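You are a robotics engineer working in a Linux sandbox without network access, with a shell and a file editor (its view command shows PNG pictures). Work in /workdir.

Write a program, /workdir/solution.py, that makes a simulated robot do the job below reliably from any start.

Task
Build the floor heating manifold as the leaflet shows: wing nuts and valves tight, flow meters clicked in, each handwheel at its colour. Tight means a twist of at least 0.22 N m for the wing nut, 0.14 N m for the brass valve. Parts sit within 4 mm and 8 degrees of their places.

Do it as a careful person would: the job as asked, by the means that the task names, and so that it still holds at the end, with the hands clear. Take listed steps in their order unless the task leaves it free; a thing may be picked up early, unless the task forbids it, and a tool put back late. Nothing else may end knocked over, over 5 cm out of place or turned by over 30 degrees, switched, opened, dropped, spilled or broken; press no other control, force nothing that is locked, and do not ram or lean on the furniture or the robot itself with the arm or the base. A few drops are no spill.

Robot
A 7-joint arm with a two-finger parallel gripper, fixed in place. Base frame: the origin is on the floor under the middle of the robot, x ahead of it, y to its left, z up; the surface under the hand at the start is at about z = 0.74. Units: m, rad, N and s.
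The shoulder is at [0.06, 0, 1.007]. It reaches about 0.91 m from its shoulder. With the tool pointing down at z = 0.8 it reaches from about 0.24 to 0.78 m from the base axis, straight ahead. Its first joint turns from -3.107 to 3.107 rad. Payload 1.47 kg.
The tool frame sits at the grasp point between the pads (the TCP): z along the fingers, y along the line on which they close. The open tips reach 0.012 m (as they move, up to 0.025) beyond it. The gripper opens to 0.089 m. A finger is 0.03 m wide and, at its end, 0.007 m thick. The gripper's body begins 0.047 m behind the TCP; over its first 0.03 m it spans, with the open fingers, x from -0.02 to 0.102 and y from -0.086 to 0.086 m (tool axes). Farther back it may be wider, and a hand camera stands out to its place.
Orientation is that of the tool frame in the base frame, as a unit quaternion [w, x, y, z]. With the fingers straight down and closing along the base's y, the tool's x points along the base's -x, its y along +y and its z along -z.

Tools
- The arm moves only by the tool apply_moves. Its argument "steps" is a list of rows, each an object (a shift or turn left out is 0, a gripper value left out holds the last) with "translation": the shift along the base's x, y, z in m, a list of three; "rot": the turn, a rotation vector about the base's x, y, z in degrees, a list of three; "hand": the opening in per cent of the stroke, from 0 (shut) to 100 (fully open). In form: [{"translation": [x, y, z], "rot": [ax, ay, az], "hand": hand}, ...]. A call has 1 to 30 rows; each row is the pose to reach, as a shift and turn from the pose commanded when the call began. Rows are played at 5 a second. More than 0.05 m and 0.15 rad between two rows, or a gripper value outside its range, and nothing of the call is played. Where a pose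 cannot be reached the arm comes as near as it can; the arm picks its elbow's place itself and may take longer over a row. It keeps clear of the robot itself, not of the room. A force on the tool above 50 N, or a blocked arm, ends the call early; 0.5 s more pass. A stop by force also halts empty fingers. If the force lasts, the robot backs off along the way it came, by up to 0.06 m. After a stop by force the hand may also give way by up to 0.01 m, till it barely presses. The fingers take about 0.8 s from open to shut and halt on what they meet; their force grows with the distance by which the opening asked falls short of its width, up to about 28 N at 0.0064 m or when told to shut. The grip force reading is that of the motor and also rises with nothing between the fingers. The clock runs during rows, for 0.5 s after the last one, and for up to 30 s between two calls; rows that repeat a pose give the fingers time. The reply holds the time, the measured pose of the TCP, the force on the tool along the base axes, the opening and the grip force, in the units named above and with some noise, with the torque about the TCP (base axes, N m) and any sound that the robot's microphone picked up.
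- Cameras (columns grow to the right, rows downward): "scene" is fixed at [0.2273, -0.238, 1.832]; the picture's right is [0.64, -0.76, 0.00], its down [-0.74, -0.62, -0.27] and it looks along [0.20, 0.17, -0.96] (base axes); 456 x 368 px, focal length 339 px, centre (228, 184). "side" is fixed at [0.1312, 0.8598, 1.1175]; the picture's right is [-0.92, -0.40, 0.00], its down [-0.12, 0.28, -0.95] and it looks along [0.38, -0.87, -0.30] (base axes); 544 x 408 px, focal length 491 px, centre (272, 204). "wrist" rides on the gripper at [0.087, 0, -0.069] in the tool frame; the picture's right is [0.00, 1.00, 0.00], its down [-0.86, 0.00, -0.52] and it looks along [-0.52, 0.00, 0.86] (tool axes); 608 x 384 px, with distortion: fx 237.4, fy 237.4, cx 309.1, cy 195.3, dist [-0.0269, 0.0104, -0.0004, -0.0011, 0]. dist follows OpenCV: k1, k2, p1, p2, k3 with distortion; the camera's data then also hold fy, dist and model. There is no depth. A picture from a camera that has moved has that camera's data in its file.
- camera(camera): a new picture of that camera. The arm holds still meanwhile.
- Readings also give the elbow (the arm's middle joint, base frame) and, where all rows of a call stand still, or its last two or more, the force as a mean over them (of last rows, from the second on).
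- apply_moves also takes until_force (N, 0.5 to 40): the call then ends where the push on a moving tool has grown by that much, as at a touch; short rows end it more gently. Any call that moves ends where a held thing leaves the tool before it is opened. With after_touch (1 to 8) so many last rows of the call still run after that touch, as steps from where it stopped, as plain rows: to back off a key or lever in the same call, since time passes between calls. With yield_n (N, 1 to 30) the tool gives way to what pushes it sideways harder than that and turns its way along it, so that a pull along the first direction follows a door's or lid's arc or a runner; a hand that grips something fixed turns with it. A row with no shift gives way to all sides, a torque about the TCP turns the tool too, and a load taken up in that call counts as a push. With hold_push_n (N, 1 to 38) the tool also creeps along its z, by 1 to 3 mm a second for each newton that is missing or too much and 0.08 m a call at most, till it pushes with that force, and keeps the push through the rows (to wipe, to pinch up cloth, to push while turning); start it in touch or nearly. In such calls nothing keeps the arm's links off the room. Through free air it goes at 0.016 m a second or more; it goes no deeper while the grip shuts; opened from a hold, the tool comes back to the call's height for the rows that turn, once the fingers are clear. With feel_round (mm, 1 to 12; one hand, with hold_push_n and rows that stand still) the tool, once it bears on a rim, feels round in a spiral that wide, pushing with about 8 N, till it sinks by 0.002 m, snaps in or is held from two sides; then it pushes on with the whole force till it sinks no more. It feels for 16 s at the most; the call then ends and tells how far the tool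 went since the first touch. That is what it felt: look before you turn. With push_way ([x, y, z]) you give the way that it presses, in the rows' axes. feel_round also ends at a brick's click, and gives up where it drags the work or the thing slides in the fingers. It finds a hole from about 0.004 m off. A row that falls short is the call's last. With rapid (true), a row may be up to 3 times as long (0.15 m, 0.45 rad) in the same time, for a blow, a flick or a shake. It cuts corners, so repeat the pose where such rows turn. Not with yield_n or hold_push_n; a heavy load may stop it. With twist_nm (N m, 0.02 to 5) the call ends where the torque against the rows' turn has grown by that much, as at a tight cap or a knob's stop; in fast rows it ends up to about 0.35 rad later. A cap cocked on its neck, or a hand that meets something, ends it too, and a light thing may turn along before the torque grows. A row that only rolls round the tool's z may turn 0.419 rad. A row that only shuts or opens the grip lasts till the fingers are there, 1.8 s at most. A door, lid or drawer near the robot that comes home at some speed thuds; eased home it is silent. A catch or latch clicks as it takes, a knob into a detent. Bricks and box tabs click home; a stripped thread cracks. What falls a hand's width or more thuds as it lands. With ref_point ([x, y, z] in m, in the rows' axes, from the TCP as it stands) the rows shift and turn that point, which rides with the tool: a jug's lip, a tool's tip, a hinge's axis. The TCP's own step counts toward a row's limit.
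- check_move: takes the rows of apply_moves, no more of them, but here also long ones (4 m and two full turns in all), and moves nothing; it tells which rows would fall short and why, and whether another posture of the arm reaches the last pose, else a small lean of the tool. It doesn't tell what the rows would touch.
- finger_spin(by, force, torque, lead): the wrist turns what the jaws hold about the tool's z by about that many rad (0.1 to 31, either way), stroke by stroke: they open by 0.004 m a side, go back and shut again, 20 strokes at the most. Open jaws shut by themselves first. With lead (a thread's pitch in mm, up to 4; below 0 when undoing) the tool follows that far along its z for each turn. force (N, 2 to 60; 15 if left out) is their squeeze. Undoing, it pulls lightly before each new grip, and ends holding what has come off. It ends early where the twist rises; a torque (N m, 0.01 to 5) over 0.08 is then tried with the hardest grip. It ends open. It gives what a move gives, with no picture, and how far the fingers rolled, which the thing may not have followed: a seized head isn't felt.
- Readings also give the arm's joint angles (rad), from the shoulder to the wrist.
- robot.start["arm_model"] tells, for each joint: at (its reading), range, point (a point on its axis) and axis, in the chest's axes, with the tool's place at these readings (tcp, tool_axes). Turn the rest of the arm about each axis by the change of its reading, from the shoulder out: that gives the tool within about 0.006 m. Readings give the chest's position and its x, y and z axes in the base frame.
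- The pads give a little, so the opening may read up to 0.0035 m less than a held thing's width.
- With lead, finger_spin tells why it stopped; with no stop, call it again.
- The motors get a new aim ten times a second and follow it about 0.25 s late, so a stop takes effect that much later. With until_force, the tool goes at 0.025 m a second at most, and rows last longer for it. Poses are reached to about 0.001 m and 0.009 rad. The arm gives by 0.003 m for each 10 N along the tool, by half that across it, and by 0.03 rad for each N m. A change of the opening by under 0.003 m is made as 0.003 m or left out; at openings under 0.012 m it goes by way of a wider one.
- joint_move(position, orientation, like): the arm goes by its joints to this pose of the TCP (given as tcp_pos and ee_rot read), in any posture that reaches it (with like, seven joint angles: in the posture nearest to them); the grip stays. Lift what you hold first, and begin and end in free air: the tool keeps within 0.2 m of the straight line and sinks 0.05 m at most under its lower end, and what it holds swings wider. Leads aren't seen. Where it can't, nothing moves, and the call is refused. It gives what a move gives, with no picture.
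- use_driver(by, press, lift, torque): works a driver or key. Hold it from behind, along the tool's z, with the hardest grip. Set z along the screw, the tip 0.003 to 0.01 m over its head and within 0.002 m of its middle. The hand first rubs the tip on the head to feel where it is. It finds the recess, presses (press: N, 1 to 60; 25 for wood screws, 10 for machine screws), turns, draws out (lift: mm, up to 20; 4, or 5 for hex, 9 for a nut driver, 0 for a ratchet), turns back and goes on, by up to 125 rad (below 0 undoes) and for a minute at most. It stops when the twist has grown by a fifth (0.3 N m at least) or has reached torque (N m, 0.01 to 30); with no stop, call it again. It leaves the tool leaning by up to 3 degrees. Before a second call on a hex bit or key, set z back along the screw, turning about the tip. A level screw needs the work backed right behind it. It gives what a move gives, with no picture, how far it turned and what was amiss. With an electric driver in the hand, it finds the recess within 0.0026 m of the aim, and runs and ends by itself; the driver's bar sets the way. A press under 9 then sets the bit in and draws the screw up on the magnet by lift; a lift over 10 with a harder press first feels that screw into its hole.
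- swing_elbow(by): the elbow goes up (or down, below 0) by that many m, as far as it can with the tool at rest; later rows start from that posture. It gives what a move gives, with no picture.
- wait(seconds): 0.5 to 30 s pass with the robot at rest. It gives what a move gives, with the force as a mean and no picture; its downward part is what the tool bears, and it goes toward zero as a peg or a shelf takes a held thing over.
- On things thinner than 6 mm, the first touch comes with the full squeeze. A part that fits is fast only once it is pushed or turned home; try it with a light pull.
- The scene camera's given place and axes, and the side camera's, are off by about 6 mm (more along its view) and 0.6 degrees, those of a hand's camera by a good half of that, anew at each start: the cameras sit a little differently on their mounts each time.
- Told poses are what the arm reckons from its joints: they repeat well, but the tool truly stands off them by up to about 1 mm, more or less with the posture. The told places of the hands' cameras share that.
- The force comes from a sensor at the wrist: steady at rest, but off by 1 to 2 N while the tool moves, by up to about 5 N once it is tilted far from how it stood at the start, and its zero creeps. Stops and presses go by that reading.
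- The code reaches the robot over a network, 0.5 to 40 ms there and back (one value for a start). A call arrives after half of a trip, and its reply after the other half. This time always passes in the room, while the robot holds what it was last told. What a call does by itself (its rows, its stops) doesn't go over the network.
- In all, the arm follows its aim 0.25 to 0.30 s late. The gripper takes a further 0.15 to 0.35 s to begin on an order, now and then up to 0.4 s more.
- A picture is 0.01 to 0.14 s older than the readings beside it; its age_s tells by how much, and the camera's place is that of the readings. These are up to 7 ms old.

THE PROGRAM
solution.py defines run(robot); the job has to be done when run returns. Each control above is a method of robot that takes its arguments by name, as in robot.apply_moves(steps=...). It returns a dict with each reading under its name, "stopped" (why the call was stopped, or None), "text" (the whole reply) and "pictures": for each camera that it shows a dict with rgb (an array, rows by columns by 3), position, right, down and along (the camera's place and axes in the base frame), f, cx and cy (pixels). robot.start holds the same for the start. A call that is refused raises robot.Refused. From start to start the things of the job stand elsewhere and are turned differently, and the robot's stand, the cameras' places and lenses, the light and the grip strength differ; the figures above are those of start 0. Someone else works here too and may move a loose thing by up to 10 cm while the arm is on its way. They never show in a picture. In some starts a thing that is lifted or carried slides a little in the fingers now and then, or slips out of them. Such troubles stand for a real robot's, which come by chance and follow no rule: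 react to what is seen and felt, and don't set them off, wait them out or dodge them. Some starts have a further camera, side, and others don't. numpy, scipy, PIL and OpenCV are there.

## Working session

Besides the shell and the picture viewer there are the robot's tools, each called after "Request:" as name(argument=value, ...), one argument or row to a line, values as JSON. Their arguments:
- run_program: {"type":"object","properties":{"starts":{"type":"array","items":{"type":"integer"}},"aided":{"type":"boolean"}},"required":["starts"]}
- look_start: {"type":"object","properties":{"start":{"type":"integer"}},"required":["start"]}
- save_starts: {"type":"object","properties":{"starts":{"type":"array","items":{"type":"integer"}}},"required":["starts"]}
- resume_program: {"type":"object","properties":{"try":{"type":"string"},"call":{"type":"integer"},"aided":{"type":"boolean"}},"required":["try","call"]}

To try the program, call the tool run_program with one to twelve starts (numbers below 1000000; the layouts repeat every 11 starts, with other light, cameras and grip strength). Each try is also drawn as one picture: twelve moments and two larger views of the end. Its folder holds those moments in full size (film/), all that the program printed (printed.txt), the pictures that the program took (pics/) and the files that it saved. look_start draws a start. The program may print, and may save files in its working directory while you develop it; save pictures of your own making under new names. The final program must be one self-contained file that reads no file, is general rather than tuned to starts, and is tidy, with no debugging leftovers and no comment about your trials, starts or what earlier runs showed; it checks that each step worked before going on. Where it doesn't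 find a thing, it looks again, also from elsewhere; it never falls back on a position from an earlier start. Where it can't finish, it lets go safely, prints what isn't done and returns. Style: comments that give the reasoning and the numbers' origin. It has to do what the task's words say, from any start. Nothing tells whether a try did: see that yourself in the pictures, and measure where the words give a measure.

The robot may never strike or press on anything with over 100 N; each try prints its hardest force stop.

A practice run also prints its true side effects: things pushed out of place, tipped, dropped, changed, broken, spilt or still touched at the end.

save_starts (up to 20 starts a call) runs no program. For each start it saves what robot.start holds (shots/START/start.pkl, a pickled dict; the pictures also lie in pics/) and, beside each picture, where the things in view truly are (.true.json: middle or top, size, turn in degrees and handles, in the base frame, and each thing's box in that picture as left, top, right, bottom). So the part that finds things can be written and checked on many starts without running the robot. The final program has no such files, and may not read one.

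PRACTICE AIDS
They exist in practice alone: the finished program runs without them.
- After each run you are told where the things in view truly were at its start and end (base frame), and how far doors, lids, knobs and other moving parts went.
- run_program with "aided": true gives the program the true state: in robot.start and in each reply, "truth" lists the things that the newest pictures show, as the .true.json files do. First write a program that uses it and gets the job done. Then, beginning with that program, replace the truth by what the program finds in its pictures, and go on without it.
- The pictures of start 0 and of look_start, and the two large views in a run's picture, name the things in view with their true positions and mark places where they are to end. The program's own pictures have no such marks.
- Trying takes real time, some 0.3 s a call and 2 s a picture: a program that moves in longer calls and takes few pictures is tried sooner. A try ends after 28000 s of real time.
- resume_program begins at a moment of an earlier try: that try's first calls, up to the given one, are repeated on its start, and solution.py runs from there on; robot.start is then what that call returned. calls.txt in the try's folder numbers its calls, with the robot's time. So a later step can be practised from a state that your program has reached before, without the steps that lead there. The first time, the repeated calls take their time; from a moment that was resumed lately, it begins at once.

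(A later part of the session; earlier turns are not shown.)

```bash
cd /workdir && python3 ls.py 027; cat z_debug.py; cat dr.py
```

```text
027_start132 b2/1 <#58 blue bar: the hand was stopped on its way> b3/1 s4/1 s3/4
027_start136 b2/1 b2/1 <#97 staging: it is not in the fingers as it should be> s4/1 s2/1
027_start137 b2/1 b2/1 <#273 strap: it is not in the fingers as it should be> <#326 strap: the arm falls short> <668> <1058> <#1063 strap: the spot is not free> <#1063 install a strap could not be built in>


# ---- debugging only
import sys as _sys, time as _time, pickle as _pickle, traceback as _tb
_log = open('log.txt', 'w'); _S = {'n': 0, 'pic': 0, 'truth': None, 'job': None, 't': 0}
def L(*a):
    _log.write(' '.join(map(str, a)) + '\n'); _log.flush()
def _f(v, k=1000, d=1): return '[' + ' '.join(('%.' + str(d) + 'f') % (x * k) for x in v) + ']'
def _b(p):
    b = getattr(_S['job'].bench, 'board', None) if _S['job'] else None
    return _f(b.inv()(p) if b else p)
_SKIP = ('t', 'tcp_pos', 'ee_rot', 'contact_force', 'wrist_torque', 'opening', 'grasp_force', 'joint angles', 'elbow', 'chest position', 'chest axes', "joints allow a turn about the tool's z of", 'mean force')
_T = []
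class _Robot:
    def __init__(s, r): s.r = r; s.start = r.start; s.Refused = r.Refused
    def __getattr__(s, name):
        def call(**kw):
            f = _sys._getframe(1); who = []
            while f and len(who) < 3:
                if f.f_code.co_name not in ('step', 'wrapped', '<listcomp>'): who.append(f.f_code.co_name)
                f = f.f_back
            try: r = getattr(s.r, name)(**kw)
            except s.Refused as e:
                L('   REFUSED', name, e); raise
            _S['n'] += 1
            if r.get('truth'): _S['truth'] = r['truth']
            if name == 'camera':
                _S['pic'] += 1; L('  #%d pic %d' % (_S['n'], _S['pic']), '<'.join(who))
                j = _S['job']
                if r.get('truth') and j and j.bench.held:
                    h = j.bench.held; m = (j.arm.pose @ j.bench.grasp.tool.inv())(h.shape.middle)
                    for t in (r['truth']['things'] if isinstance(r['truth'], dict) else r['truth']):
                        if norm(np.array(t['centre']) - m) < 0.02: L('     truth in tool', _f(j.arm.pose.R.T @ (np.array(t['centre']) - m)), 'tilt', t['tilt'], 'believed %.0f' % (np.arccos((j.arm.pose @ j.bench.grasp.tool.inv()).R[2, 2]) / DEG))
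                if r.get('truth'): _T.append((_S['pic'], r['truth']))
                return r
            _S['t'] = r['t']
            extra = ' / '.join(x[:110] for x in r['text'].split('\n') if x.split(':')[0] not in _SKIP and 'changed by as much' not in x)
            L('  #%d t%.0f' % (_S['n'], r['t']), '<'.join(who), {k: v for k, v in kw.items() if k not in ('steps', 'position', 'orientation', 'like')} or '', _b(np.array(r['tcp_pos'])), 'q7 %.2f' % r['joint angles'][6] if not r['stopped'] or 'until_force' in kw or 'twist_nm' in kw else _f(r['joint angles'], 1), 'F', _f(r['contact_force'], 1), 'Tz %.2f' % r['wrist_torque'][2], 'o %.1f' % (r['opening'] * 1000), 'STOP' if r['stopped'] else '', extra)
            return r
        return call
def _wrap(cls, name, say):
    f = getattr(cls, name)
    def wrapped(self, *a, **k):
        t0 = _time.process_time()
        try: r = f(self, *a, **k)
        except (Trouble, Hopeless) as e:
            L(name, 'TROUBLE', e); raise
        L(name, say(self, a, r), '(%.1fs)' % (_time.process_time() - t0)); return r
    setattr(cls, name, wrapped)
def _th(t): return '%s %s tilt %.0f' % (t.kind, _b(t.middle), np.arccos(np.clip(t.pose.R[2, 2], -1, 1)) / DEG)
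_wrap(Planner, 'best', lambda s, a, p: p and '%s cost %.1f w %.1f open %.1f %s' % (_th(p.thing), p.cost, p.grasp.width * 1000, p.grasp.opening * 1000, p.purpose))
_wrap(Bench, 'confirm', lambda s, a, r: '%s %s score %.2f seen %.2f' % (_th(a[0]), r, *_S['fit']))
_wrap(Bench, 'update', lambda s, a, r: 'missing %s; ' % s.missing() + '; '.join(_th(t) + ' %.2f' % getattr(t, 'score', 0) for t in s.things if t.loose))
_wrap(Bench, 'take_stock', lambda s, a, r: 'board %s %.2f mount %s colours %s' % (_f(s.board.p), heading(s.board.R[:, 0]) / DEG, _f(s.mount.p), s.colours))
_wrap(Job, 'install', lambda s, a, r: 'DONE %s t=%.0f' % (_th(r), _S['t']))
_wrap(Job, 'measure', lambda s, a, r: '%s yaw %.2f score %.2f' % (_th(a[0]), heading(s.bench.board.R.T @ a[0].pose.R[:, 0]) / DEG, _S['fit'][0]))
_wrap(Bench, 'drift', lambda s, a, r: '%s score %.2f seen %.2f' % (_f(s.board.R.T @ r), *_S['fit']))
_wrap(Bench, 'grasp_is_off', lambda s, a, r: '%s %.2f' % (r, max(_S['fits'][-3:])))
_wrap(Bench, 'load_has_slid', lambda s, a, r: '%s %s' % (r, ' '.join('%.2f' % x for x in _S['fits'][-3:])))
_wrap(Planner, 'resting_place', lambda s, a, r: r and '%s tilt %.0f' % (_b(r.p), np.arccos(np.clip(r.R[2, 2], -1, 1)) / DEG))
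def print(*a):
    import builtins; L('TROUBLE' if 'again' in str(a) else 'PRINT', *a)
    if 'again' not in str(a): builtins.print(*a)
_fit0 = fit
def fit(*a, **k):
    _S['fit'] = _fit0(*a, **k); _S.setdefault('fits', []).append(_S['fit'][0]); return _S['fit']
_look0 = Bench.look; _views = []
def _look(s):
    v = _look0(s)
    _views.append(dict(n=_S['n'], pic=_S['pic'], camera=(v.camera.R, v.camera.p), tool=(v.tool.R, v.tool.p), opening=v.opening, f=v.f, centre=v.centre, dist=v.dist, colour=s.table_colour,
        things=[(t.kind, t.pose.R, t.pose.p, t.loose, t is s.held) for t in s.things], grasp=s.held and (s.grasp.tool.R, s.grasp.tool.p, s.grasp.width), who=_sys._getframe(1).f_code.co_name))
    return v
Bench.look = _look
_init0 = Job.__init__
def _init(s, robot):
    _init0(s, robot); _S['job'] = s
Job.__init__ = _init
_run0 = run
def run(robot):
    try: _run0(_Robot(robot))
    except Exception: print(_tb.format_exc()[-500:]); L(_tb.format_exc())
    _pickle.dump(_views, open('views.pkl', 'wb')); _pickle.dump(_T, open('truth.pkl', 'wb')); print('end t=%.0f calls %d cpu %.0f' % (_S['t'], _S['n'], _time.process_time()))
# dr.py RUN [max]: story of drops
import sys,glob,re,pickle,numpy as np
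for run in sorted(glob.glob(f'runs/{sys.argv[1]}*')):
    L=open(run+'/log.txt').read().split('\n'); T=dict(pickle.load(open(run+'/truth.pkl','rb'))); o=[]; pic=0; want=None
    m=re.search(r'take_stock board \[(.*?)\] (\S+)','\n'.join(L)); p=np.array(m.group(1).split(),float); a=np.radians(float(m.group(2))); R=np.array([[np.cos(a),np.sin(a),0],[-np.sin(a),np.cos(a),0],[0,0,1]])
    for l in L:
        m=re.match(r'\s+#(\d+) pic (\d+)',l)
        if m:
            pic=int(m.group(2))
            if want and pic in T:
                c=[(np.linalg.norm((R@(np.array(x['centre'])*1000-p)-want[1])[:2]),x) for x in (T[pic]['things'] if isinstance(T[pic],dict) else T[pic]) if want[0] in x['name']]
                if c: x=min(c,key=lambda c:c[0])[1]; o.append('=>p%d(%d,%d,%d y%d t%d)'%(pic,*(R@(np.array(x['centre'])*1000-p)),(x['yaw']-np.degrees(a)+180)%360-180,x['tilt']))
            want=None
        if l.startswith('INJECT'):
            m=re.match(r"INJECT (.*?) \('(\w+)', (?:np.float64\()?([\d.]+)\)+ \[(.*)\]",l); q=np.array(m.group(4).split(),float); want=(m.group(1).split()[0],q); o.append('\n  DROP %s %s %d,%d,%d'%(m.group(1),m.group(2),*q))
        elif l.startswith('confirm'):
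            m=re.search(r'\[(.*)\] tilt (\d+) (\w+) score (\S+)',l); o.append('c(%d,%d,%d t%s %s%s)'%(*map(float,m.group(1).split()),m.group(2),m.group(4),'' if m.group(3)=='True' else ' NO'))
        elif l.startswith('best') and 'None' not in l and 'confirm' in prev: o.append(l.split()[-2])
        elif l.startswith('find_perched') and 'False' not in l: o.append('PERCH')
        elif 'shove' in l and "until_force': 15" in l: o.append('shove')
        elif l.startswith('TROUBLE') and 'injected' not in l:
            t='<%s>'%l.split(': ')[-1].replace('; looking again','')[-16:]
            if o[-1].startswith(t): o[-1]+='+'
            else: o.append(t)
        elif l.startswith('install DONE'): o.append('DONE')
        prev=l
    n=int(sys.argv[2]) if len(sys.argv)>2 else 260
    print(run[5:],'\n'.join(x[:n] for x in ' '.join(o).split('\n')[1:]).join(['\n','']))
```

```bash
cd /workdir && python3 dr.py 027 700; python3 ls.py 027_start137 'INJECT|^best|^confirm|^resting|TROUBLE' | cut -c1-140 | head -45
```

```text
027_start132 
  DROP strap edge -425,90,14 =>p26(-435,94,5 y-24 t0) 
  DROP strap back 339,-210,5 =>p29(339,-210,5 y-74 t0) c(340,-209,7 t180 0.97) lay c(-435,94,7 t0 1.19) build c(-125,0,66 t0 0.93) DONE c(-341,-24,7 t180 1.11) lay c(-345,-21,7 t0 1.20) build c(124,0,66 t0 0.98) DONE
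027_start136 
  DROP strap edge 575,-85,14 =>p22(586,-82,6 y4 t0) 
  DROP strap back -137,-185,5 =>p25(-136,-185,6 y97 t0) c(-136,-185,7 t180 0.96) lay < as it should be> c(-135,-185,7 t0 1.22) build c(-125,0,66 t0 1.00) DONE c(585,-81,7 t0 1.23) build c(124,0,66 t0 1.07) DONE
027_start137 
  DROP strap edge 625,-135,14 =>p21(628,-131,6 y-172 t0) 
  DROP strap back -197,-126,5 =>p24(-197,-126,6 y3 t0) c(-197,-125,7 t180 1.00) lay c(413,-117,7 t0 0.95) build c(-124,-9,66 t0 0.89) build c(-124,0,66 t0 0.89) build c(-125,-10,66 t0 0.93) build c(-125,0,66 t0 0.91) build c(-125,-11,66 t0 0.92) build c(-124,0,66 t0 0.91) build c(-124,-11,66 t0 0.90) build c(-124,0,66 t0 0.91) build c(-124,-10,66 t0 0.91) build c(-124,0,66 t0 0.91) build c(-124,-10,66 t0 0.94) build c(-125,0,66 t0 0.90) build < as it should be> c(629,-132,7 t0 1.20) build < arm falls short> c(624,-134,7 t0 1.20) build c(625,-133,7 t0 1.20) build c(625,-135,7 t0 1.20) build c(626,-135,7 t0 1.22) build < arm falls short> c(625,-134,7 t0 1.19) build c(625,-133,7 t0 1.19) build 
137: 24 best red bar [-382.5 136.0 22.5] tilt 0 cost 0.6 w 34.0 open 48.0 build (0.2s)
137: 28 confirm red bar [-382.8 135.7 22.5] tilt 0 True score 0.93 seen 0.68 (0.3s)
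137: 28 best red bar [-382.8 135.7 22.5] tilt 0 cost 0.6 w 34.0 open 48.0 build (0.2s)
137: 45 confirm red bar [-6.6 47.2 54.0] tilt 0 True score 0.77 seen 0.68 (0.3s)
137: 45 best blue bar [-269.8 37.8 22.5] tilt 0 cost 0.1 w 34.0 open 48.0 build (0.0s)
137: 50 confirm blue bar [-270.0 37.6 22.5] tilt 0 True score 0.91 seen 0.83 (0.3s)
137: 50 best blue bar [-270.0 37.6 22.5] tilt 0 cost 0.1 w 34.0 open 48.0 build (0.0s)
137: 64 confirm blue bar [-7.9 -56.2 54.0] tilt 0 True score 0.80 seen 0.82 (0.3s)
137: 64 best strap [138.8 -158.2 7.0] tilt 0 cost 0.2 w 22.0 open 36.0 build (0.1s)
137: 69 confirm strap [138.9 -157.7 7.0] tilt 0 True score 1.22 seen 1.00 (0.3s)
137: 69 best strap [138.9 -157.7 7.0] tilt 0 cost 0.2 w 22.0 open 36.0 build (0.0s)
137: 74 INJECT strap (edge, 0.0) [625.0 -135.0 14.2]
137: 88 INJECT strap (back, 0.0) [-197.0 -126.0 5.0]
137: 88 best strap [-197.0 -126.0 7.0] tilt 180 cost 30.8 w 22.0 open 36.0 lay (13.4s)
137: 92 confirm strap [-197.5 -125.5 7.0] tilt 180 True score 1.00 seen 1.00 (0.3s)
137: 92 best strap [-197.5 -125.5 7.0] tilt 180 cost 30.9 w 22.0 open 36.0 lay (15.3s)
137: 98 resting_place [400.0 -110.0 72.2] tilt 69 (0.4s)
137: 112 best strap [415.3 -119.1 7.0] tilt 0 cost 0.2 w 22.0 open 36.0 build (0.1s)
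137: 116 confirm strap [413.9 -117.8 7.0] tilt 0 True score 0.95 seen 1.00 (0.3s)
137: 116 best strap [413.9 -117.8 7.0] tilt 0 cost 0.2 w 22.0 open 36.0 build (0.1s)
137: 173 confirm strap [-124.3 -9.4 66.0] tilt 0 True score 0.89 seen 0.93 (0.3s)
137: 173 best strap [-124.3 -9.4 66.0] tilt 0 cost 0.0 w 22.0 open 36.0 build (0.1s)
137: 176 confirm strap [-124.4 -0.3 66.0] tilt 0 True score 0.89 seen 1.00 (0.3s)
137: 176 best strap [-124.4 -0.3 66.0] tilt 0 cost 0.0 w 22.0 open 36.0 build (0.0s)
137: 192 confirm strap [-125.1 -10.8 66.0] tilt 0 True score 0.93 seen 0.93 (0.3s)
137: 192 best strap [-125.1 -10.8 66.0] tilt 0 cost 0.0 w 22.0 open 36.0 build (0.1s)
137: 195 confirm strap [-125.3 0.1 66.0] tilt 0 True score 0.91 seen 1.00 (0.3s)
137: 195 best strap [-125.3 0.1 66.0] tilt 0 cost 0.0 w 22.0 open 36.0 build (0.0s)
137: 210 confirm strap [-125.3 -11.9 66.0] tilt 0 True score 0.92 seen 0.93 (0.4s)
137: 210 best strap [-125.3 -11.9 66.0] tilt 0 cost 0.0 w 22.0 open 36.0 build (0.1s)
137: 213 confirm strap [-124.9 0.6 66.0] tilt 0 True score 0.91 seen 1.00 (0.4s)
137: 213 best strap [-124.9 0.6 66.0] tilt 0 cost 0.0 w 22.0 open 36.0 build (0.0s)
137: 228 confirm strap [-124.4 -11.7 66.0] tilt 0 True score 0.90 seen 0.93 (0.3s)
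137: 228 best strap [-124.4 -11.7 66.0] tilt 0 cost 0.0 w 22.0 open 36.0 build (0.1s)
137: 231 confirm strap [-124.6 -0.4 66.0] tilt 0 True score 0.91 seen 1.00 (0.3s)
137: 231 best strap [-124.6 -0.4 66.0] tilt 0 cost 0.0 w 22.0 open 36.0 build (0.0s)
137: 246 confirm strap [-124.7 -10.8 66.0] tilt 0 True score 0.91 seen 0.93 (0.3s)
137: 246 best strap [-124.7 -10.8 66.0] tilt 0 cost 0.0 w 22.0 open 36.0 build (0.1s)
137: 249 confirm strap [-124.7 0.5 66.0] tilt 0 True score 0.91 seen 1.00 (0.4s)
137: 249 best strap [-124.7 0.5 66.0] tilt 0 cost 0.0 w 22.0 open 36.0 build (0.1s)
137: 263 confirm strap [-124.9 -10.6 66.0] tilt 0 True score 0.94 seen 0.93 (0.4s)
137: 263 best strap [-124.9 -10.6 66.0] tilt 0 cost 0.0 w 22.0 open 36.0 build (0.1s)
137: 266 confirm strap [-125.2 0.1 66.0] tilt 0 True score 0.90 seen 1.00 (0.4s)
137: 266 best strap [-125.2 0.1 66.0] tilt 0 cost 0.0 w 22.0 open 36.0 build (0.0s)
137: 273 TROUBLE strap: it is not in the fingers as it should be
```

```bash
cd /workdir && cat src/b_view.py src/d_match.py src/e_find.py
```

```text
# ---------------------------------------------------------------- pictures

class View:
    """A picture with its camera. The mount is the hand camera's true place within its told one."""

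    def __init__(self, picture, mount, tool=None, opening=0.0):
        self.rgb = np.asarray(picture["rgb"], np.float32)
        self.told = Pose(np.array([picture["right"], picture["down"], picture["along"]]).T, picture["position"])
        self.camera = self.told @ mount
        self.f = np.array([picture["f"], picture.get("fy", picture["f"])])
        self.centre = np.array([picture["cx"], picture["cy"]])
        self.dist = np.array(picture.get("dist", np.zeros(5)), float)
        self.tool, self.opening = tool, opening
        self.looks = self.ridges = None  # made by read_picture

    def project(self, points):
        """Pixels of base-frame points; what lies behind or far beside the camera lands outside the picture."""
        c = (points - self.camera.p) @ self.camera.R
        n = np.clip(c[..., :2] / np.maximum(c[..., 2:], 1e-4), -2.5, 2.5)
        x, y = n[..., 0], n[..., 1]
        r2 = x * x + y * y
        k1, k2, p1, p2, k3 = self.dist
        radial = 1 + r2 * (k1 + r2 * (k2 + r2 * k3))
        bent = np.stack([x * radial + 2 * p1 * x * y + p2 * (r2 + 2 * x * x),
                         y * radial + 2 * p2 * x * y + p1 * (r2 + 2 * y * y)], -1)
        return np.where(r2[..., None] < 3.2, bent, n) * self.f + self.centre

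    def on_level(self, pixels, z):
        """Where the rays of these pixels meet the level z."""
        K = np.array([[self.f[0], 0, self.centre[0]], [0, self.f[1], self.centre[1]], [0, 0, 1]])
        n = cv2.undistortPoints(np.asarray(pixels, float).reshape(-1, 1, 2), K, self.dist)[:, 0]
        rays = np.c_[n, np.ones(len(n))] @ self.camera.R.T
        return self.camera.p + rays * ((z - self.camera.p[2]) / np.minimum(rays[:, 2], -1e-3))[:, None]

    def shows(self, points, things=()):
        """Which points are in the picture and hidden neither by the fingers nor by one of the things."""
        pixels, eye = self.project(points), self.camera.p
        seen = ((pixels > 2) & (pixels < np.array(self.rgb.shape[1::-1]) - 3)).all(1)
        screens = [(thing.shape, thing.pose) for thing in things]
        if self.tool is not None:
            screens.append((hand_shape(round(self.opening / MM), False), self.tool))
        rays = (points - eye) / ((points - eye) ** 2).sum(1)[:, None] ** 0.5
        for shape, pose in screens:
            to_middle = pose(shape.middle) - eye
            near = seen & (to_middle @ to_middle - (rays @ to_middle) ** 2 < shape.radius ** 2)
            if near.any():
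                inverse = pose.inv()
                seen[near] = ~shape.hides(inverse(eye), inverse(points[near]))
        return seen

    def sample(self, image, points, outside=0.0):
        """The image's values at base-frame points, given as a two-dimensional array of points."""
        return cv2.remap(image, self.project(points).astype(np.float32), None, cv2.INTER_LINEAR, borderValue=outside)


def log_colour(rgb):
    """Red over green, blue over green and brightness, as logarithms: a colour cast or exposure only shifts them."""
    r, g, b = np.moveaxis(np.log(rgb + 8), -1, 0)
    return np.stack([r - g, b - g, (r + g + b) / 3], -1)


# ---------------------------------------------------------------- the board

# The board's frame: origin on the table under the middle between the studs, x to the right, y to the back.
# Lengths of things are in mm, as measured in the hand camera's pictures.
BOARD_TOP = 12
STATIONS = (-75, -25, 25, 75)
BAR_ROW = 52
STUDS, STUD_TOP = (-125, 125), 82
LABELS = [(0, BAR_ROW, 50, 12.7), (0, -BAR_ROW, 50, 12.7)] + [(x, -96, 20, 3.8) for x in STATIONS]


def spot_board(view, table):
    """The board's rough pose from its red and blue label (100 x 25 mm, side by side), or None."""
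    step, corner = 2 * MM, np.array([-0.2, -0.9, table + BOARD_TOP * MM])
    rows, columns = np.mgrid[:900, :600]
    colour = log_colour(view.sample(view.rgb, corner + step * np.stack([columns, rows, 0 * rows], -1)))
    red, blue = colour[..., 0], colour[..., 1]
    found = []
    for mask in (red > 0.35) & (red + blue > 0.4), blue - red > 0.45:
        mask = cv2.morphologyEx(mask.astype(np.uint8), cv2.MORPH_CLOSE, np.ones((7, 7), np.uint8))
        boxes = [cv2.minAreaRect(c) for c in cv2.findContours(mask, cv2.RETR_EXTERNAL, cv2.CHAIN_APPROX_NONE)[0]]
        found.append([(corner + step * np.r_[middle, 0], angle * DEG + (size[0] < size[1]) * np.pi / 2)
                      for middle, size, angle in boxes if 40 < max(size) < 58 and 6 < min(size) < 18])
    for supply, a in found[0]:
        for flow_back, b in found[1]:
            yaw = heading(supply - flow_back) - np.pi / 2
            if (abs(norm(supply - flow_back) - 2 * BAR_ROW * MM) < 12 * MM
                    and max(abs(wrap(a - yaw, np.pi)), abs(wrap(b - yaw, np.pi))) < 12 * DEG):
                return Pose(turn(Z * yaw), (supply + flow_back) / 2 - Z * BOARD_TOP * MM)
    return None


def find_edges(view, points, tangents, reach):
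    """For points on straight edges: the sharpest change of colour within reach (pixels) across each edge.

    Returns which were found, their pixels and the edges' normals in the picture."""
    pixels = view.project(points)
    normals = (view.project(points + tangents * MM) - pixels)[:, ::-1] * [1, -1]
    normals /= norm(normals, axis=1)[:, None] + 1e-9
    offsets = np.arange(-reach - 1, reach + 1.01, 0.25)
    line = pixels[:, None] + offsets[:, None] * normals[:, None]
    smooth = cv2.GaussianBlur(view.rgb, (0, 0), 0.6)
    profile = np.stack([map_coordinates(smooth[..., k], [line[..., 1], line[..., 0]], cval=0) for k in range(3)], -1)
    change = norm(profile[:, 8:] - profile[:, :-8], axis=2)
    peak = np.clip(change.argmax(1), 1, change.shape[1] - 2)
    before, at, after = (change[np.arange(len(peak)), peak + k] for k in (-1, 0, 1))
    offset = offsets[4 + peak] + 0.125 * (before - after) / (before - 2 * at + after - 1e-9)
    # A dark stretch is a finger or the picture's border.
    found = (at >= np.maximum(before, after)) & (at > 20) & (profile.max(2).min(1) > 70)
    return found, pixels + offset[:, None] * normals, normals


def calibrate(views, board):
    """Fits the board's pose and the hand camera's mount to the labels' edges in views from several sides.

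    The told mount is off by several mm, more than the ports and studs allow. Returns None if the labels do not fit."""
    points, tangents = [], []
    for x, y, half_x, half_y in LABELS:
        for side in -1, 1:
            for t in np.linspace(-0.85, 0.85, 12):
                points.append((x + t * half_x, y + side * half_y, BOARD_TOP))
                tangents.append(X)
            for t in np.linspace(-0.6, 0.6, 6 if half_y > 10 else 3):
                points.append((x + side * half_x, y + t * half_y, BOARD_TOP))
                tangents.append(Y)
    points, tangents = np.array(points) * MM, np.array(tangents)

    def unpack(v):
        mount = Pose(turn(v[7:]), v[4:7])
        for view in views:
            view.camera = view.told @ mount
        return board.shifted(v[:3]).turned(Z * v[3]), mount

    def misses(v, edges):
        seen = unpack(v)[0](points)
        across = [((view.project(seen) - pixels) * normals).sum(1)[found]
                  for view, (found, pixels, normals) in zip(views, edges)]
        return np.concatenate(across + [v[4:7] / 0.01, v[7:] / 0.02])

    # The first search starts from each view's own sighting, as the letters would draw a wide search astray.
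    v, poses = np.zeros(10), [spot_board(view, board.p[2]) or board for view in views]
    for reach in 3, 3, 2, 2:
        edges = [find_edges(view, pose(points), tangents @ pose.R.T, reach) for view, pose in zip(views, poses)]
        v = least_squares(misses, v, args=(edges,), loss="soft_l1", f_scale=0.3, x_scale=MM).x
        poses = [unpack(v)[0]] * len(views)
    left = np.abs(misses(v, edges))
    return unpack(v) if len(left) > 0.4 * len(points) * len(views) and np.median(left) < 0.6 else None


# ---------------------------------------------------------------- matching shapes to pictures

# Seen from the table's colour, each material lies along a ray in the plane of the two log colour ratios:
# its direction and spread in degrees, and the distance from which on a pixel counts as that material.
HUES = {STEEL: (128, 50, 0.12), PAPER: (128, 50, 0.12), GLASS: (95, 80, 0.09), BRASS: (-79, 22, 0.27),
        RED: (-4, 34, 0.38), BLUE: (130, 28, 0.5), YELLOW: (-88, 15, 0.5), GREEN: (-160, 35, 0.35),
        ORANGE: (-57, 22, 0.45), PURPLE: (72, 28, 0.4)}


def ramp(x):
    return np.clip(x + 0.5, 0, 1)


def read_picture(view, table_colour):
    """Gives the view its maps: how much each pixel looks like each material, and its edges by direction."""
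    smooth = cv2.GaussianBlur(view.rgb, (0, 0), 0.7)
    colour = log_colour(smooth)
    a, b = np.moveaxis(colour[..., :2] - table_colour, -1, 0)
    light = colour[..., 2] - np.median(colour[:len(colour) * 3 // 5, :, 2])
    hue, distance = np.arctan2(b, a) / DEG, np.hypot(a, b)
    looks = np.zeros((12,) + a.shape, np.float32)
    for material, (direction, spread, least) in HUES.items():
        looks[material] = ramp(2 - 2 * np.abs(wrap(hue - direction, 360)) / spread) * ramp(1.2 * (distance / least - 1))
    looks[[STEEL, PAPER, GLASS]] *= ramp(colour[..., 2] * 2 - 7.6)  # the black fingers have no colour either
    looks[[STEEL, PAPER]] *= ramp(5 - 10 * distance)
    looks[BRASS] = np.maximum(looks[BRASS], 0.6 * ramp(4 * (light - 0.7)))  # a gleam on brass is white
    looks[YELLOW] *= 0.5 + 0.5 * ramp(3 * (distance + 0.8 * light - 0.7))  # brass that strong in colour is dark
    looks[WOOD] = ramp(-14 * (a + 0.6 * b + 0.04)) * ramp(4 - 8 * distance)
    looks[TABLE] = ramp(3 - 30 * distance)
    view.looks = looks

    # The edge maps are 1 on an edge's crest however strong it is, and hold twice its normal's angle.
    gx, gy = (cv2.Sobel(np.log(smooth + 25), cv2.CV_32F, *order, scale=1 / 8) for order in ((1, 0), (0, 1)))
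    xx, yy, xy = (gx * gx).sum(2), (gy * gy).sum(2), (gx * gy).sum(2)
    crest = cv2.dilate(xx + yy, np.ones((3, 3), np.uint8)) + 0.004
    view.ridges = np.dstack([(xx - yy) / crest, 2 * xy / crest])
    return view


class Sighting:
    """What a view should show of a thing at about its pose: its faces, its edges and a rim of background."""

    def __init__(self, view, thing, others=(), most=260):
        self.view, shape, pose = view, thing.shape, thing.pose
        eye = pose.inv()(view.camera.p)

        def towards_eye(points):
            return (eye - points) / norm(eye - points, axis=1)[:, None]

        def thin(chosen, limit):
            chosen = np.flatnonzero(chosen)
            kept = np.linspace(0, len(chosen) - 1, min(limit, len(chosen))).astype(int)
            return chosen[kept], max(1, len(chosen) / limit)

        points, normals, materials = shape.faces
        rays = towards_eye(points)
        facing = (normals * rays).sum(1)
        # Steel that mirrors the table has the table's colour.
        mirrors = (materials == STEEL) & ((2 * facing[:, None] * normals - rays) @ pose.R[2] < 0.1)
        k, share = thin((facing > 0.1) & ~mirrors, most)
        faces, face_materials, areas = points[k], materials[k], facing[k] * share * shape.spacing ** 2

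        points, tangents, one, other, lengths, materials = shape.edges
        rays = towards_eye(points)
        front_one, front_other = (one * rays).sum(1) > 0, (other * rays).sum(1) > 0
        outline = front_one != front_other
        k, share = thin(outline | (front_one & front_other & ((one * other).sum(1) < 0.6)), most)
        outward = np.cross(tangents[k], rays[k])
        lengths = lengths[k] * share * norm(outward, axis=1) * np.where(outline[k], 1, 0.6)
        outward *= (np.sign((outward * (one + other)[k]).sum(1)) / (norm(outward, axis=1) + 1e-9))[:, None]
        edges, tangents, outline = points[k], tangents[k], outline[k]
        rim = edges[outline] + outward[outline] * max(2.5 * MM, shape.spacing)

        points = np.vstack([faces, edges, rim])
        role = np.repeat([0, 1, 2], [len(faces), len(edges), len(rim)])
        seen = ~shape.hides(eye, np.where(role[:, None] == 2, 2 * points - eye, points))
        weight = np.r_[areas, lengths, lengths[outline]] * seen
        # A small piece of another material, like a band or a stem, tells more than its area.
        weight[role == 0] /= (np.bincount(face_materials, weight[role == 0], 12) + 2e-5)[face_materials] ** 0.65
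        weight[role == 0] *= np.where(np.isin(face_materials, (RED, BLUE)), 2.5, 1)
        whole = np.array([weight[role == r].sum() for r in range(3)]) + 1e-12
        seen &= view.shows(pose(points), others)
        self.share = weight[seen & (role == 1)].sum() / whole[1]
        self.points, self.role, self.weight = pose(points[seen]), role[seen], (weight / whole[role])[seen]
        self.material = np.r_[face_materials, materials[k], materials[k][outline]][seen]
        on_edge = self.points[self.role == 1]
        along = view.project(on_edge + tangents[seen[role == 1]] @ pose.R.T * MM) - view.project(on_edge)
        angle = 2 * np.arctan2(along[:, 0], -along[:, 1])
        self.normals = np.c_[np.cos(angle), np.sin(angle)]

    def scores(self, turns, shifts):
        """How well the picture agrees after each of these moves of the thing: about 1 at best, 0 for bare table."""
        if not len(self.points):
            return np.zeros(len(shifts))
        pixels = self.view.project(self.points @ turns.transpose(0, 2, 1) + shifts[:, None]).astype(np.float32)
        rows, columns = self.view.rgb.shape[:2]
        stacked = np.stack([pixels[..., 0], np.clip(pixels[..., 1], 0, rows - 1) + rows * self.material], -1)
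        looks = cv2.remap(self.view.looks.reshape(-1, columns), stacked.astype(np.float32), None, cv2.INTER_LINEAR)
        score = looks @ (self.weight * np.array([0.6, 0, -0.4])[self.role])
        if len(self.normals):
            on_edges = np.ascontiguousarray(pixels[:, self.role == 1])
            ridges = cv2.remap(self.view.ridges, on_edges, None, cv2.INTER_LINEAR)
            score += 0.8 * (ridges * self.normals).sum(2) @ self.weight[self.role == 1]
        return score


def fit(thing, views, others, freedom, rounds=5, tries=60):
    """Moves the thing to where the views show it best, and returns its score and how many views' worth was seen.

    Each row of freedom is a turn about the thing's middle and a shift, by about as much as it may be off.
    The search draws moves at random and narrows in on the best of them."""
    sightings = [s for s in (Sighting(view, thing, others) for view in views) if s.share > 0.15]
    if not sightings:
        return 0.0, 0.0
    middle, random = thing.middle, np.random.default_rng(0)
    weights = np.array([1 / norm(s.view.camera.p - middle) for s in sightings])
    weights /= weights @ [max(s.share, 0.6) for s in sightings]

    def scores(steps):
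        moves = steps @ freedom
        turns = Rotation.from_rotvec(moves[:, :3]).as_matrix()
        shifts = middle - turns @ middle + moves[:, 3:]
        return weights @ [s.scores(turns, shifts) for s in sightings] - 0.004 * (steps ** 2).sum(1)

    mean, spread = np.zeros(len(freedom)), np.ones(len(freedom))
    for _ in range(rounds):
        steps = np.vstack([mean, mean + spread * random.standard_normal((tries, len(mean)))])
        best = steps[np.argsort(-scores(steps))[:max(4, tries // 10)]]
        rank = 1 / np.arange(1, len(best) + 1)
        mean = np.average(best, 0, rank)
        spread = 0.7 * np.sqrt(np.average((best - mean) ** 2, 0, rank)) + 0.3 * spread
    move = mean @ freedom
    thing.pose = thing.pose.turned(move[:3], middle).shifted(move[3:])
    return scores(mean[None])[0], sum(s.share for s in sightings)


def scan(thing, views, others, way, reach):
    """Tries the thing every 10 mm along a way, and moves it to the best place that no other takes. Returns the gain."""
    steps = sorted(range(-int(reach / 0.01), int(reach / 0.01) + 1), key=abs)
    rivals = [Thing(thing.kind, thing.pose.shifted(way * 0.01 * step)) for step in steps]
    rivals[1:] = [rival for rival in rivals[1:] if all(norm(rival.middle - t.middle) > 18 * MM for t in others)]
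    scores = [fit(rival, views, others, np.r_[0, 0, 0, way * 3 * MM][None], 2, 30)[0] for rival in rivals]
    thing.pose = rivals[np.argmax(scores)].pose
    return max(scores) - scores[0]


def on_table(shift, angle):
    """The freedom of a thing that rests on the table."""
    return np.array([np.r_[0, 0, 0, X * shift], np.r_[0, 0, 0, Y * shift], np.r_[Z * angle, 0, 0, 0]])


# ---------------------------------------------------------------- finding things

def lying(angle, roll=0):
    return turn(X * angle * DEG) @ turn(Z * roll * DEG)


# The ways in which each kind can rest on a flat top, and after how many degrees its look from above repeats.
RESTS = {
    "meter": [(lying(99), 360), (np.eye(3), 0)],
    "valve": [(lying(90), 360), (np.eye(3), 60)],
    "nut": [(lying(90), 360), (np.eye(3), 180)],
    "wheel": [(np.eye(3), 0), (lying(90), 180)],
    "strap": [(np.eye(3), 180), (turn(Y * np.pi / 2), 360), (lying(180), 180)],
    "bar": [(lying(angle), 360) for angle in (0, 30, 90, 139, 180, -108, -66)],
    "rack": [(np.eye(3), 180)],
}
RACK_HOLES = np.array([(x, y, 9) for x in (-81, -27, 27, 81) for y in (-30, 30)]) * MM


def family(kind):
    return kind.split()[-1]


def sunk(thing, others):
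    """How deep the thing reaches into one of the others."""
    near = [o for o in others if norm(o.middle - thing.middle) < o.shape.radius + thing.shape.radius]
    points = np.vstack([thing.shape.skin] + [hull.points.mean(0) for hull in thing.shape.hulls])
    return -min([0] + [o.shape.distance((o.pose.inv() @ thing.pose)(points)).min() for o in near])


class Search:
    """Looks for things in a set of views: all over the table or, given a level, at that height over the board."""

    def __init__(self, views, board, things, level=0.0):
        self.views, self.board, self.things, self.level = views, board, things, level
        self.low, self.high = np.array([(-0.35, -0.25), (0.35, 0.25)] if level else [(-0.65, -0.36), (0.7, 0.42)])

    def grid(self, height, cell):
        x, y = np.meshgrid(*(np.arange(a, b, cell) for a, b in zip(self.low, self.high)))
        return self.board(np.stack([x, y, np.full_like(x, height)], -1))

    def plan(self, material, height, cell):
        """How much the level at this height looks like the material, from above; unseen places count as 0."""
        points, total, weight = self.grid(height, cell), 0, 0.3
        for view in self.views:
            looks = view.sample(view.looks[material], points)
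            seen = view.sample(np.ones_like(view.looks[0]), points) > 0.99
            seen[seen] = view.shows(points[seen])
            # Nothing counts that a known thing hides, nor what has the leaflet right behind it.
            telling = seen & (looks > 0.2)
            if telling.any():
                beyond = view.on_level(view.project(points[telling]), self.board.p[2] - 10 * MM)
                seen[telling] = (view.shows(points[telling], self.things)
                                 & view.shows(beyond, [t for t in self.things if t.kind == "leaflet"]))
            total, weight = total + looks * seen, weight + seen
        return (total / weight).astype(np.float32)

    def guesses(self, kind, rest, period, count):
        """Poses at which the upper faces of the resting shape correlate best with the plans."""
        shape = SHAPES[kind]
        points, normals, materials = shape.faces
        lift = Z * (self.level - (shape.corners @ rest[2]).min()) - rest @ shape.middle * [1, 1, 0]
        top = (normals @ rest[2] > 0.3) & ~shape.hides(rest[2] * 5, points)
        points, areas, materials = points[top] @ rest.T + lift, normals[top] @ rest[2], materials[top]
        cell = max(2.5 * MM, shape.spacing)
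        half = int(shape.radius / cell) + 9
        plans = {m: self.plan(m, points[materials == m, 2].mean(), cell) for m in set(materials)}
        angles = np.arange(0, period or 1, max(4, min(20, 0.4 / shape.radius))) * DEG
        response = []
        for angle in angles:
            at = np.round(points @ turn(Z * angle)[:2].T / cell).astype(int) + half
            total = 0
            for m, plan in plans.items():
                kernel = np.zeros((2 * half + 1,) * 2, np.float32)
                np.add.at(kernel, tuple(at[materials == m].T[::-1]), areas[materials == m])
                kernel = cv2.GaussianBlur(kernel, (0, 0), 0.8) - cv2.GaussianBlur(kernel, (0, 0), 4)
                total = total + cv2.filter2D(plan, -1, kernel / areas[materials == m].sum() ** 0.5)
            response.append(total)
        response, poses = np.array(response), []
        cells = np.dstack(np.meshgrid(*map(np.arange, response.shape[:0:-1])))
        spot = np.maximum(7.5, 0.8 * np.abs(points[:, :2]).max(0) / cell)
        for _ in range(count):
            k, row, column = np.unravel_index(response.argmax(), response.shape)
            place = Pose(turn(Z * angles[k]), np.r_[self.low + cell * np.array([column, row]), 0])
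            poses.append(self.board @ place @ Pose(rest, lift))
            # The same spot stays open for a clearly different turn: ends are easily mixed up from above.
            alike = np.abs(wrap(angles - angles[k], (period or 360) * DEG)) < 70 * DEG
            offsets = (cells - (column, row)) @ turn(Z * angles[k])[:2, :2]
            response[alike[:, None, None] & (np.abs(offsets) < spot).all(2)] = -np.inf
        return poses

    def find(self, kind, count=1, least=0.42):
        """The good matches of this kind that stand clear of the known things; count is how many are expected."""
        trials = []
        for rest, period in RESTS[family(kind)]:
            for pose in self.guesses(kind, rest, period, 3 + 3 * count if period == 360 else 2 + 2 * count):
                thing = Thing(kind, pose)
                thing.pose = pose if self.level else pose.shifted(Z * self.support(thing.middle))
                trials.append((thing, on_table(4 * MM, min(0.25, 8 * MM / thing.shape.radius))))
        for rack in [t for t in self.things if t.kind == "rack" and kind in ("meter", "valve")]:
            trials += [(Thing(kind, rack.pose @ Pose(turn(Z * np.pi / 2), hole)), on_table(0.7 * MM, 0.3))
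                       for hole in RACK_HOLES]
        for thing, freedom in trials:
            solid = [t for t in self.things if t.kind != "rack" or not self.in_rack(thing)]
            thing.score = fit(thing, self.best_views(thing), solid, freedom)[0]
        likely, found = sorted((t for t, _ in trials if t.score > 0.5 * least), key=lambda t: -t.score), []
        # A long thing that lies askew on something matches much alike in all its rests, till each has settled.
        for thing in likely[:12] if likely and likely[0].is_long and likely[0].score < 1.22 * least else ():
            thing.score = self.settle(thing)
        for thing in sorted((t for t in likely if t.score > 0.6 * least), key=lambda t: -t.score):
            if all(norm(thing.middle - t.middle) > 15 * MM for t in self.things + found if t.kind == kind):
                thing.score = self.settle(thing)
                # Parts stand in the rack, and the leaflet's place is known only roughly.
                solid = [t for t in self.things + found if t.kind not in ("rack", "leaflet")]
                if thing.score > least and sunk(thing, solid) < 5 * MM:
                    found.append(thing)
        return found

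    def leaflet(self):
        """The leaflet, by its lower edge: paper just behind the edge, table before it and beyond its ends."""
        cell = 5 * MM
        plan, trials = self.plan(PAPER, 0, cell), []
        kernel = np.zeros((121, 121), np.float32)
        kernel[54:66, 10:111], kernel[60:66, 18:103] = -1, 1
        for angle in range(-40, 41, 2):
            turned = cv2.warpAffine(kernel, cv2.getRotationMatrix2D((60, 60), -angle, 1), (121, 121))
            response = cv2.filter2D(plan, -1, turned / (kernel > 0).sum(), borderType=cv2.BORDER_CONSTANT)
            response[:int(-self.low[1] / cell)] = -1  # it stands behind the board
            trials.append((response.max(), angle, cv2.minMaxLoc(response)[3]))
        score, angle, at = max(trials)
        place = Pose(turn(Z * angle * DEG), np.r_[self.low + cell * np.array(at), 0])
        return [Thing("leaflet", self.board @ place, False)] if score > 0.25 else []

    def table_top(self):
        """Places 25 mm apart, and how far each lies within what surely is table.

        That is the hull of the things and of the places that look like bare table for 50 mm all round."""
        bare = self.grid(0, 5 * MM)[cv2.blur(self.plan(TABLE, 0, 5 * MM), (21, 21)) > 0.68]
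        known = np.vstack([bare[::7]] + [t.middle for t in self.things if t.kind != "leaflet"])
        places, sides = self.grid(0, 25 * MM).reshape(-1, 3), ConvexHull(known[:, :2]).equations
        margins = -(places[:, :2] @ sides[:, :2].T + sides[:, 2]).max(1)
        return places[margins > 0], margins[margins > 0]

    def best_views(self, thing, count=3):
        views = [v for v in self.views if v.shows(thing.middle[None])[0]]
        return sorted(views, key=lambda v: norm(v.camera.p - thing.middle))[:count]

    def support(self, point):
        """The height of the wooden top under this point, 0 on the bare table."""
        for thing in self.things:
            foot = thing.pose.inv()(point) * [1, 1, 0]
            if thing.kind in ("board", "rack") and thing.shape.distance(foot[None])[0] <= 0:
                return thing.shape.hulls[0].max_bound[2]
        return 0.0

    def in_rack(self, thing):
        return any(t.kind == "rack" and norm(t.pose(RACK_HOLES) - thing.pose.p, axis=1).min() < 4 * MM
                   for t in self.things)

    def settle(self, thing):
        """Refines the pose; a part may also lean on something, if that fits clearly better."""
        views, others = self.best_views(thing), [t for t in self.things if t is not thing]
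        angle = min(0.1, 2.5 * MM / thing.shape.radius)
        score = fit(thing, views, others, on_table(1.5 * MM, angle))[0]
        if len(views) < 2 or thing.kind == "rack" or self.in_rack(thing):
            return score
        leaning, freedom = Thing(thing.kind, thing.pose), np.diag([angle] * 3 + [1.5 * MM] * 3)
        freedom[:3, :3] += (0.1 - angle) * np.outer(thing.length, thing.length)  # a long thing may well have rolled
        for size in 2, 1.5, 0.7:
            fit(leaning, views, others, size * freedom, 6, 90)
        under_table = self.board.p[2] - leaning.pose(thing.shape.corners)[:, 2].min()
        leaning.pose = leaning.pose.shifted(Z * max(0, under_table))
        better = fit(leaning, views, others, on_table(1.5 * MM, angle))[0]
        if better < score + 0.09:
            return score
        thing.pose = leaning.pose
        return better - 0.05
```

```bash
cd /workdir && python3 ls.py 027_start137 300 345 | cut -c1-150; echo ...; python3 ls.py 027_start137 1040 1100 | cut -c1-150 | tail -22
```

```text
#301 pic 61 gaze
update missing {strap: 1}; meter [347.5 84.8 37.5] tilt 0 0.83; meter [369.2 153.4 12.1] tilt 99 0.79; meter [293.5 84.7 37.5] tilt 0 0.77; meter [204
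#303 pic 62 gaze
#305 pic 63 gaze
#307 pic 64 gaze
#309 pic 65 gaze
#311 pic 66 gaze
update missing {strap: 1}; meter [347.4 84.8 37.5] tilt 0 0.83; meter [369.7 152.9 12.1] tilt 99 0.79; meter [293.6 84.6 37.5] tilt 0 0.77; meter [203
best strap [630.3 -133.0 7.0] tilt 0 cost 1.7 w 22.0 open 36.0 build (0.1s)
#312 t606 fingers<pick<advance [114.5 106.3 256.1] q7 1.41 F [-0.5 -0.5 0.2] Tz 0.05 o 35.9
#315 pic 67 confirm
confirm strap [629.5 -132.7 7.0] tilt 0 True score 1.20 seen 1.00 (0.2s)
best strap [629.5 -132.7 7.0] tilt 0 cost 1.6 w 22.0 open 36.0 build (0.1s)
#316 t613 reach<pick<advance [631.2 -145.2 59.3] q7 -1.21 F [-0.2 -0.4 0.7] Tz 0.01 o 35.9
#317 t615 reach<pick<advance {force: 6} [630.5 -138.0 29.5] q7 -1.21 F [-0.1 -0.2 0.6] Tz 0.01 o 35.9
#318 t617 fingers<pick<advance [630.4 -138.0 29.4] q7 -1.21 F [-0.1 -0.3 0.6] Tz 0.01 o 21.9
#319 pic 68 grasp_is_off
grasp_is_off False 0.77 (0.1s)
#320 t618 pick<advance [630.5 -137.8 55.2] q7 -1.20 F [-0.6 -0.3 -0.6] Tz -0.02 o 21.9
#324 t625 reach<advance [-125.8 -4.6 114.8] q7 0.39 F [0.4 0.2 3.4] Tz -0.01 o 21.9
#325 t626 reach<advance [-125.8 -4.4 114.8] q7 0.39 F [-1.0 -1.1 9.0] Tz 0.16 o 21.9
#326 t627 reach<advance [-125.8 -4.3 114.7] q7 0.40 F [-1.6 -1.5 13.1] Tz 0.06 o 21.9
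TROUBLE strap: the arm falls short
#327 t629 let_go<_install {force: 10} [-123.7 -7.0 130.3] q7 0.39 F [-0.3 -0.3 -1.0] Tz 0.00 o 21.9
load_has_slid False 0.77 0.65 0.68 (0.0s)
resting_place [625.0 -135.0 9.0] tilt 0 (0.0s)
load_has_slid False 0.77 0.65 0.68 (0.0s)
#331 t639 put_down<let_go {force: 3} [625.3 -140.4 31.6] q7 -1.22 F [0.2 -0.2 0.7] Tz 0.03 o 21.9 STOP
#332 t640 fingers<release<put_down [625.3 -140.4 31.6] q7 -1.22 F [-0.2 -0.2 0.7] Tz 0.01 o 35.1
#333 t642 reach<release<put_down [626.8 -152.3 80.2] q7 -1.22 F [0.0 -0.1 0.9] Tz 0.00 o 35.1
#334 t644 fingers<search [626.7 -152.3 79.8] q7 -1.22 F [-0.1 -0.4 0.8] Tz 0.01 o 88.8
#337 pic 69 gaze
#339 pic 70 gaze
#341 pic 71 gaze
update missing {strap: 1}; meter [347.0 84.5 37.5] tilt 0 0.83; meter [368.5 153.3 12.1] tilt 99 0.79; meter [292.5 85.0 37.5] tilt 0 0.77; meter [203
#343 pic 72 gaze
#345 pic 73 gaze
...
#1055 t1628 fasten<advance [-123.9 -8.3 112.8] q7 0.41 F [-1.0 -0.8 -0.9] Tz 0.01 o 21.9
#1056 t1630 reach<advance [-123.0 -7.8 110.7] q7 0.40 F [-5.9 -4.8 0.3] Tz -0.01 o 21.9
#1057 t1630 reach<advance [-124.0 -7.8 110.7] q7 0.40 F [-11.0 -9.1 1.3] Tz -0.05 o 21.9
#1058 t1631 reach<advance [-124.1 -7.7 110.7] q7 0.40 F [-13.7 -10.7 -0.3] Tz 0.05 o 21.9
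TROUBLE strap: the arm falls short
#1059 t1634 let_go<_install {force: 10} [-120.4 1.9 140.3] q7 0.39 F [-0.5 -0.1 -1.1] Tz 0.00 o 21.9
load_has_slid False 0.78 0.66 0.67 (0.0s)
resting_place [625.0 -135.0 9.0] tilt 0 (0.0s)
load_has_slid False 0.78 0.66 0.67 (0.0s)
#1063 t1642 put_down<let_go {force: 3} [625.8 -140.1 46.8] q7 -1.22 F [-0.8 -0.8 1.1] Tz 0.00 o 21.9 STOP
TROUBLE strap: the spot is not free
install TROUBLE a strap could not be built in
PRINT Giving up: a strap could not be built in.
#1064 t1645 let_go<stand_clear {force: 10} [624.9 -140.0 72.1] q7 -1.21 F [-0.8 -0.4 -1.0] Tz 0.00 o 21.9
load_has_slid False 0.78 0.66 0.67 (0.0s)
resting_place [-325.0 15.0 9.0] tilt 0 (0.0s)
load_has_slid False 0.78 0.66 0.67 (0.0s)
#1068 t1653 put_down<let_go<stand_clear {force: 3} [-319.8 17.8 47.2] q7 -1.75 F [-0.6 -0.4 -0.7] Tz -0.01 o 21.9 STOP
PRINT The hand is not clear: the spot is not free.
PRINT Not built in: 2 x strap, 1 x yellow wheel, 1 x green wheel, 1 x orange wheel, 1 x purple wheel, 4 x meter, 4 x valve, 2 x nut.
PRINT end t=1653 calls 1068 cpu 346
```

```bash
cd /workdir && cat x20.py | head -40; cat rv2.py | head -40; grep -n "update" runs/027_start137/log.txt | head -4 | cut -c1-50,400-900
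```

```text
from rv import *
import time
def test(a):
    run,pics,kind=a; D=load(run); Vs=[view(D[n])[0] for n in pics]
    T=[Thing(k,Pose(R,p),l) for k,R,p,l,h in D[pics[0]]['things']]; board=T[0].pose
    S=Search(Vs,board,[t for t in T if t.kind!=kind or not t.loose]); t0=time.time(); F=S.find(kind,2 if kind=='strap' else 1,0.5)
    print(run,pics[0],'; '.join('%.2f %s yaw %.0f up %s'%(t.score,np.round(board.inv()(t.middle)*1000),heading(board.R.T@t.length)/DEG,t.pose.R[2].round(1)) for t in F[:3])+' %.0fs'%(time.time()-t0),flush=True)
if __name__=='__main__':
    from multiprocessing import Pool
    with Pool(2) as p: p.map(test,[(r,list(range(a,a+3)),k) for r,a,k in (('026_start132',30,'red bar'),('026_start137',27,'red bar'),('026_start136',42,'strap'),('026_start134',57,'strap'),('026_start134',31,'strap'),('026_start135',31,'strap'))],1)
from rv import *
# rv2.py z|w run:pic ...
ims=[]; zoom=sys.argv[1]=='z'; C={}
for a in sys.argv[2:]:
    r,n=a.split(':'); D=C.setdefault(r,None) or load(r if '_' in r else '*_start'+r); C[r]=D
    v,T,h=view(D[int(n)],False)
    im=draw(v,[t for t in T if t.kind not in('leaflet',)],3 if zoom else 1 if len(sys.argv)>3 else 2)
    if zoom: im=cv2.resize(im[450:1050,612:1212],(400,400),interpolation=cv2.INTER_AREA)
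    im=np.ascontiguousarray(im); cv2.putText(im,a.split('start')[-1]+' '+D[int(n)]['who'],(5,20),0,0.7,(0,0,255),2); ims.append(im)
c=3 if zoom else 2
stack([ims[i:i+c] for i in range(0,len(ims),c)])
25:update missing {}; rack [320.5 54.8 8.0] tilt 0ter [347.3 84.5 37.5] tilt 0 0.83; meter [369.9 153.1 12.1] tilt 99 0.79; meter [293.4 84.7 37.5] tilt 0 0.77; meter [205.0 104.4 12.1] tilt 99 0.67; valve [386.6 -34.9 11.7] tilt 90 0.70; valve [458.4 10.3 11.7] tilt 90 0.67; valve [251.2 -29.3 11.7] tilt 90 0.65; valve [293.5 25.0 28.0] tilt 0 0.63; nut [272.7 -147.6 8.0] tilt 90 0.96; nut [334.7 -212.5 8.0] tilt 90 0.94 (63.8s)
113:update missing {}; rack [321.1 54.2 8.0] tilt 05.0 104.4 12.1] tilt 99 0.67; valve [386.0 -35.2 11.7] tilt 90 0.70; valve [458.5 10.2 11.7] tilt 90 0.67; valve [251.2 -29.3 11.7] tilt 90 0.65; valve [294.8 24.7 28.0] tilt 0 0.63; nut [272.7 -147.6 8.0] tilt 90 0.96; nut [334.2 -212.2 8.0] tilt 90 0.94; strap [629.6 -131.9 7.0] tilt 0 1.09 (4.1s)
147:update missing {'orange wheel': 1}; rack [320.; valve [458.2 10.1 11.7] tilt 90 0.67; valve [251.7 -29.7 11.7] tilt 90 0.65; valve [293.7 23.8 28.0] tilt 0 0.63; nut [272.2 -147.6 8.0] tilt 90 0.96; nut [334.2 -212.3 8.0] tilt 90 0.94; strap [629.4 -132.5 7.0] tilt 0 1.09; strap [415.3 -119.1 7.0] tilt 0 1.04 (7.6s)
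359:update missing {'strap': 1, 'orange wheel': 1}tilt 90 0.70; valve [458.2 10.1 11.7] tilt 90 0.67; valve [252.3 -29.3 11.7] tilt 90 0.65; valve [293.7 23.8 28.0] tilt 0 0.63; nut [272.2 -147.6 8.0] tilt 90 0.96; nut [334.2 -212.3 8.0] tilt 90 0.94; strap [629.4 -132.5 7.0] tilt 0 1.09 (3.6s)
```

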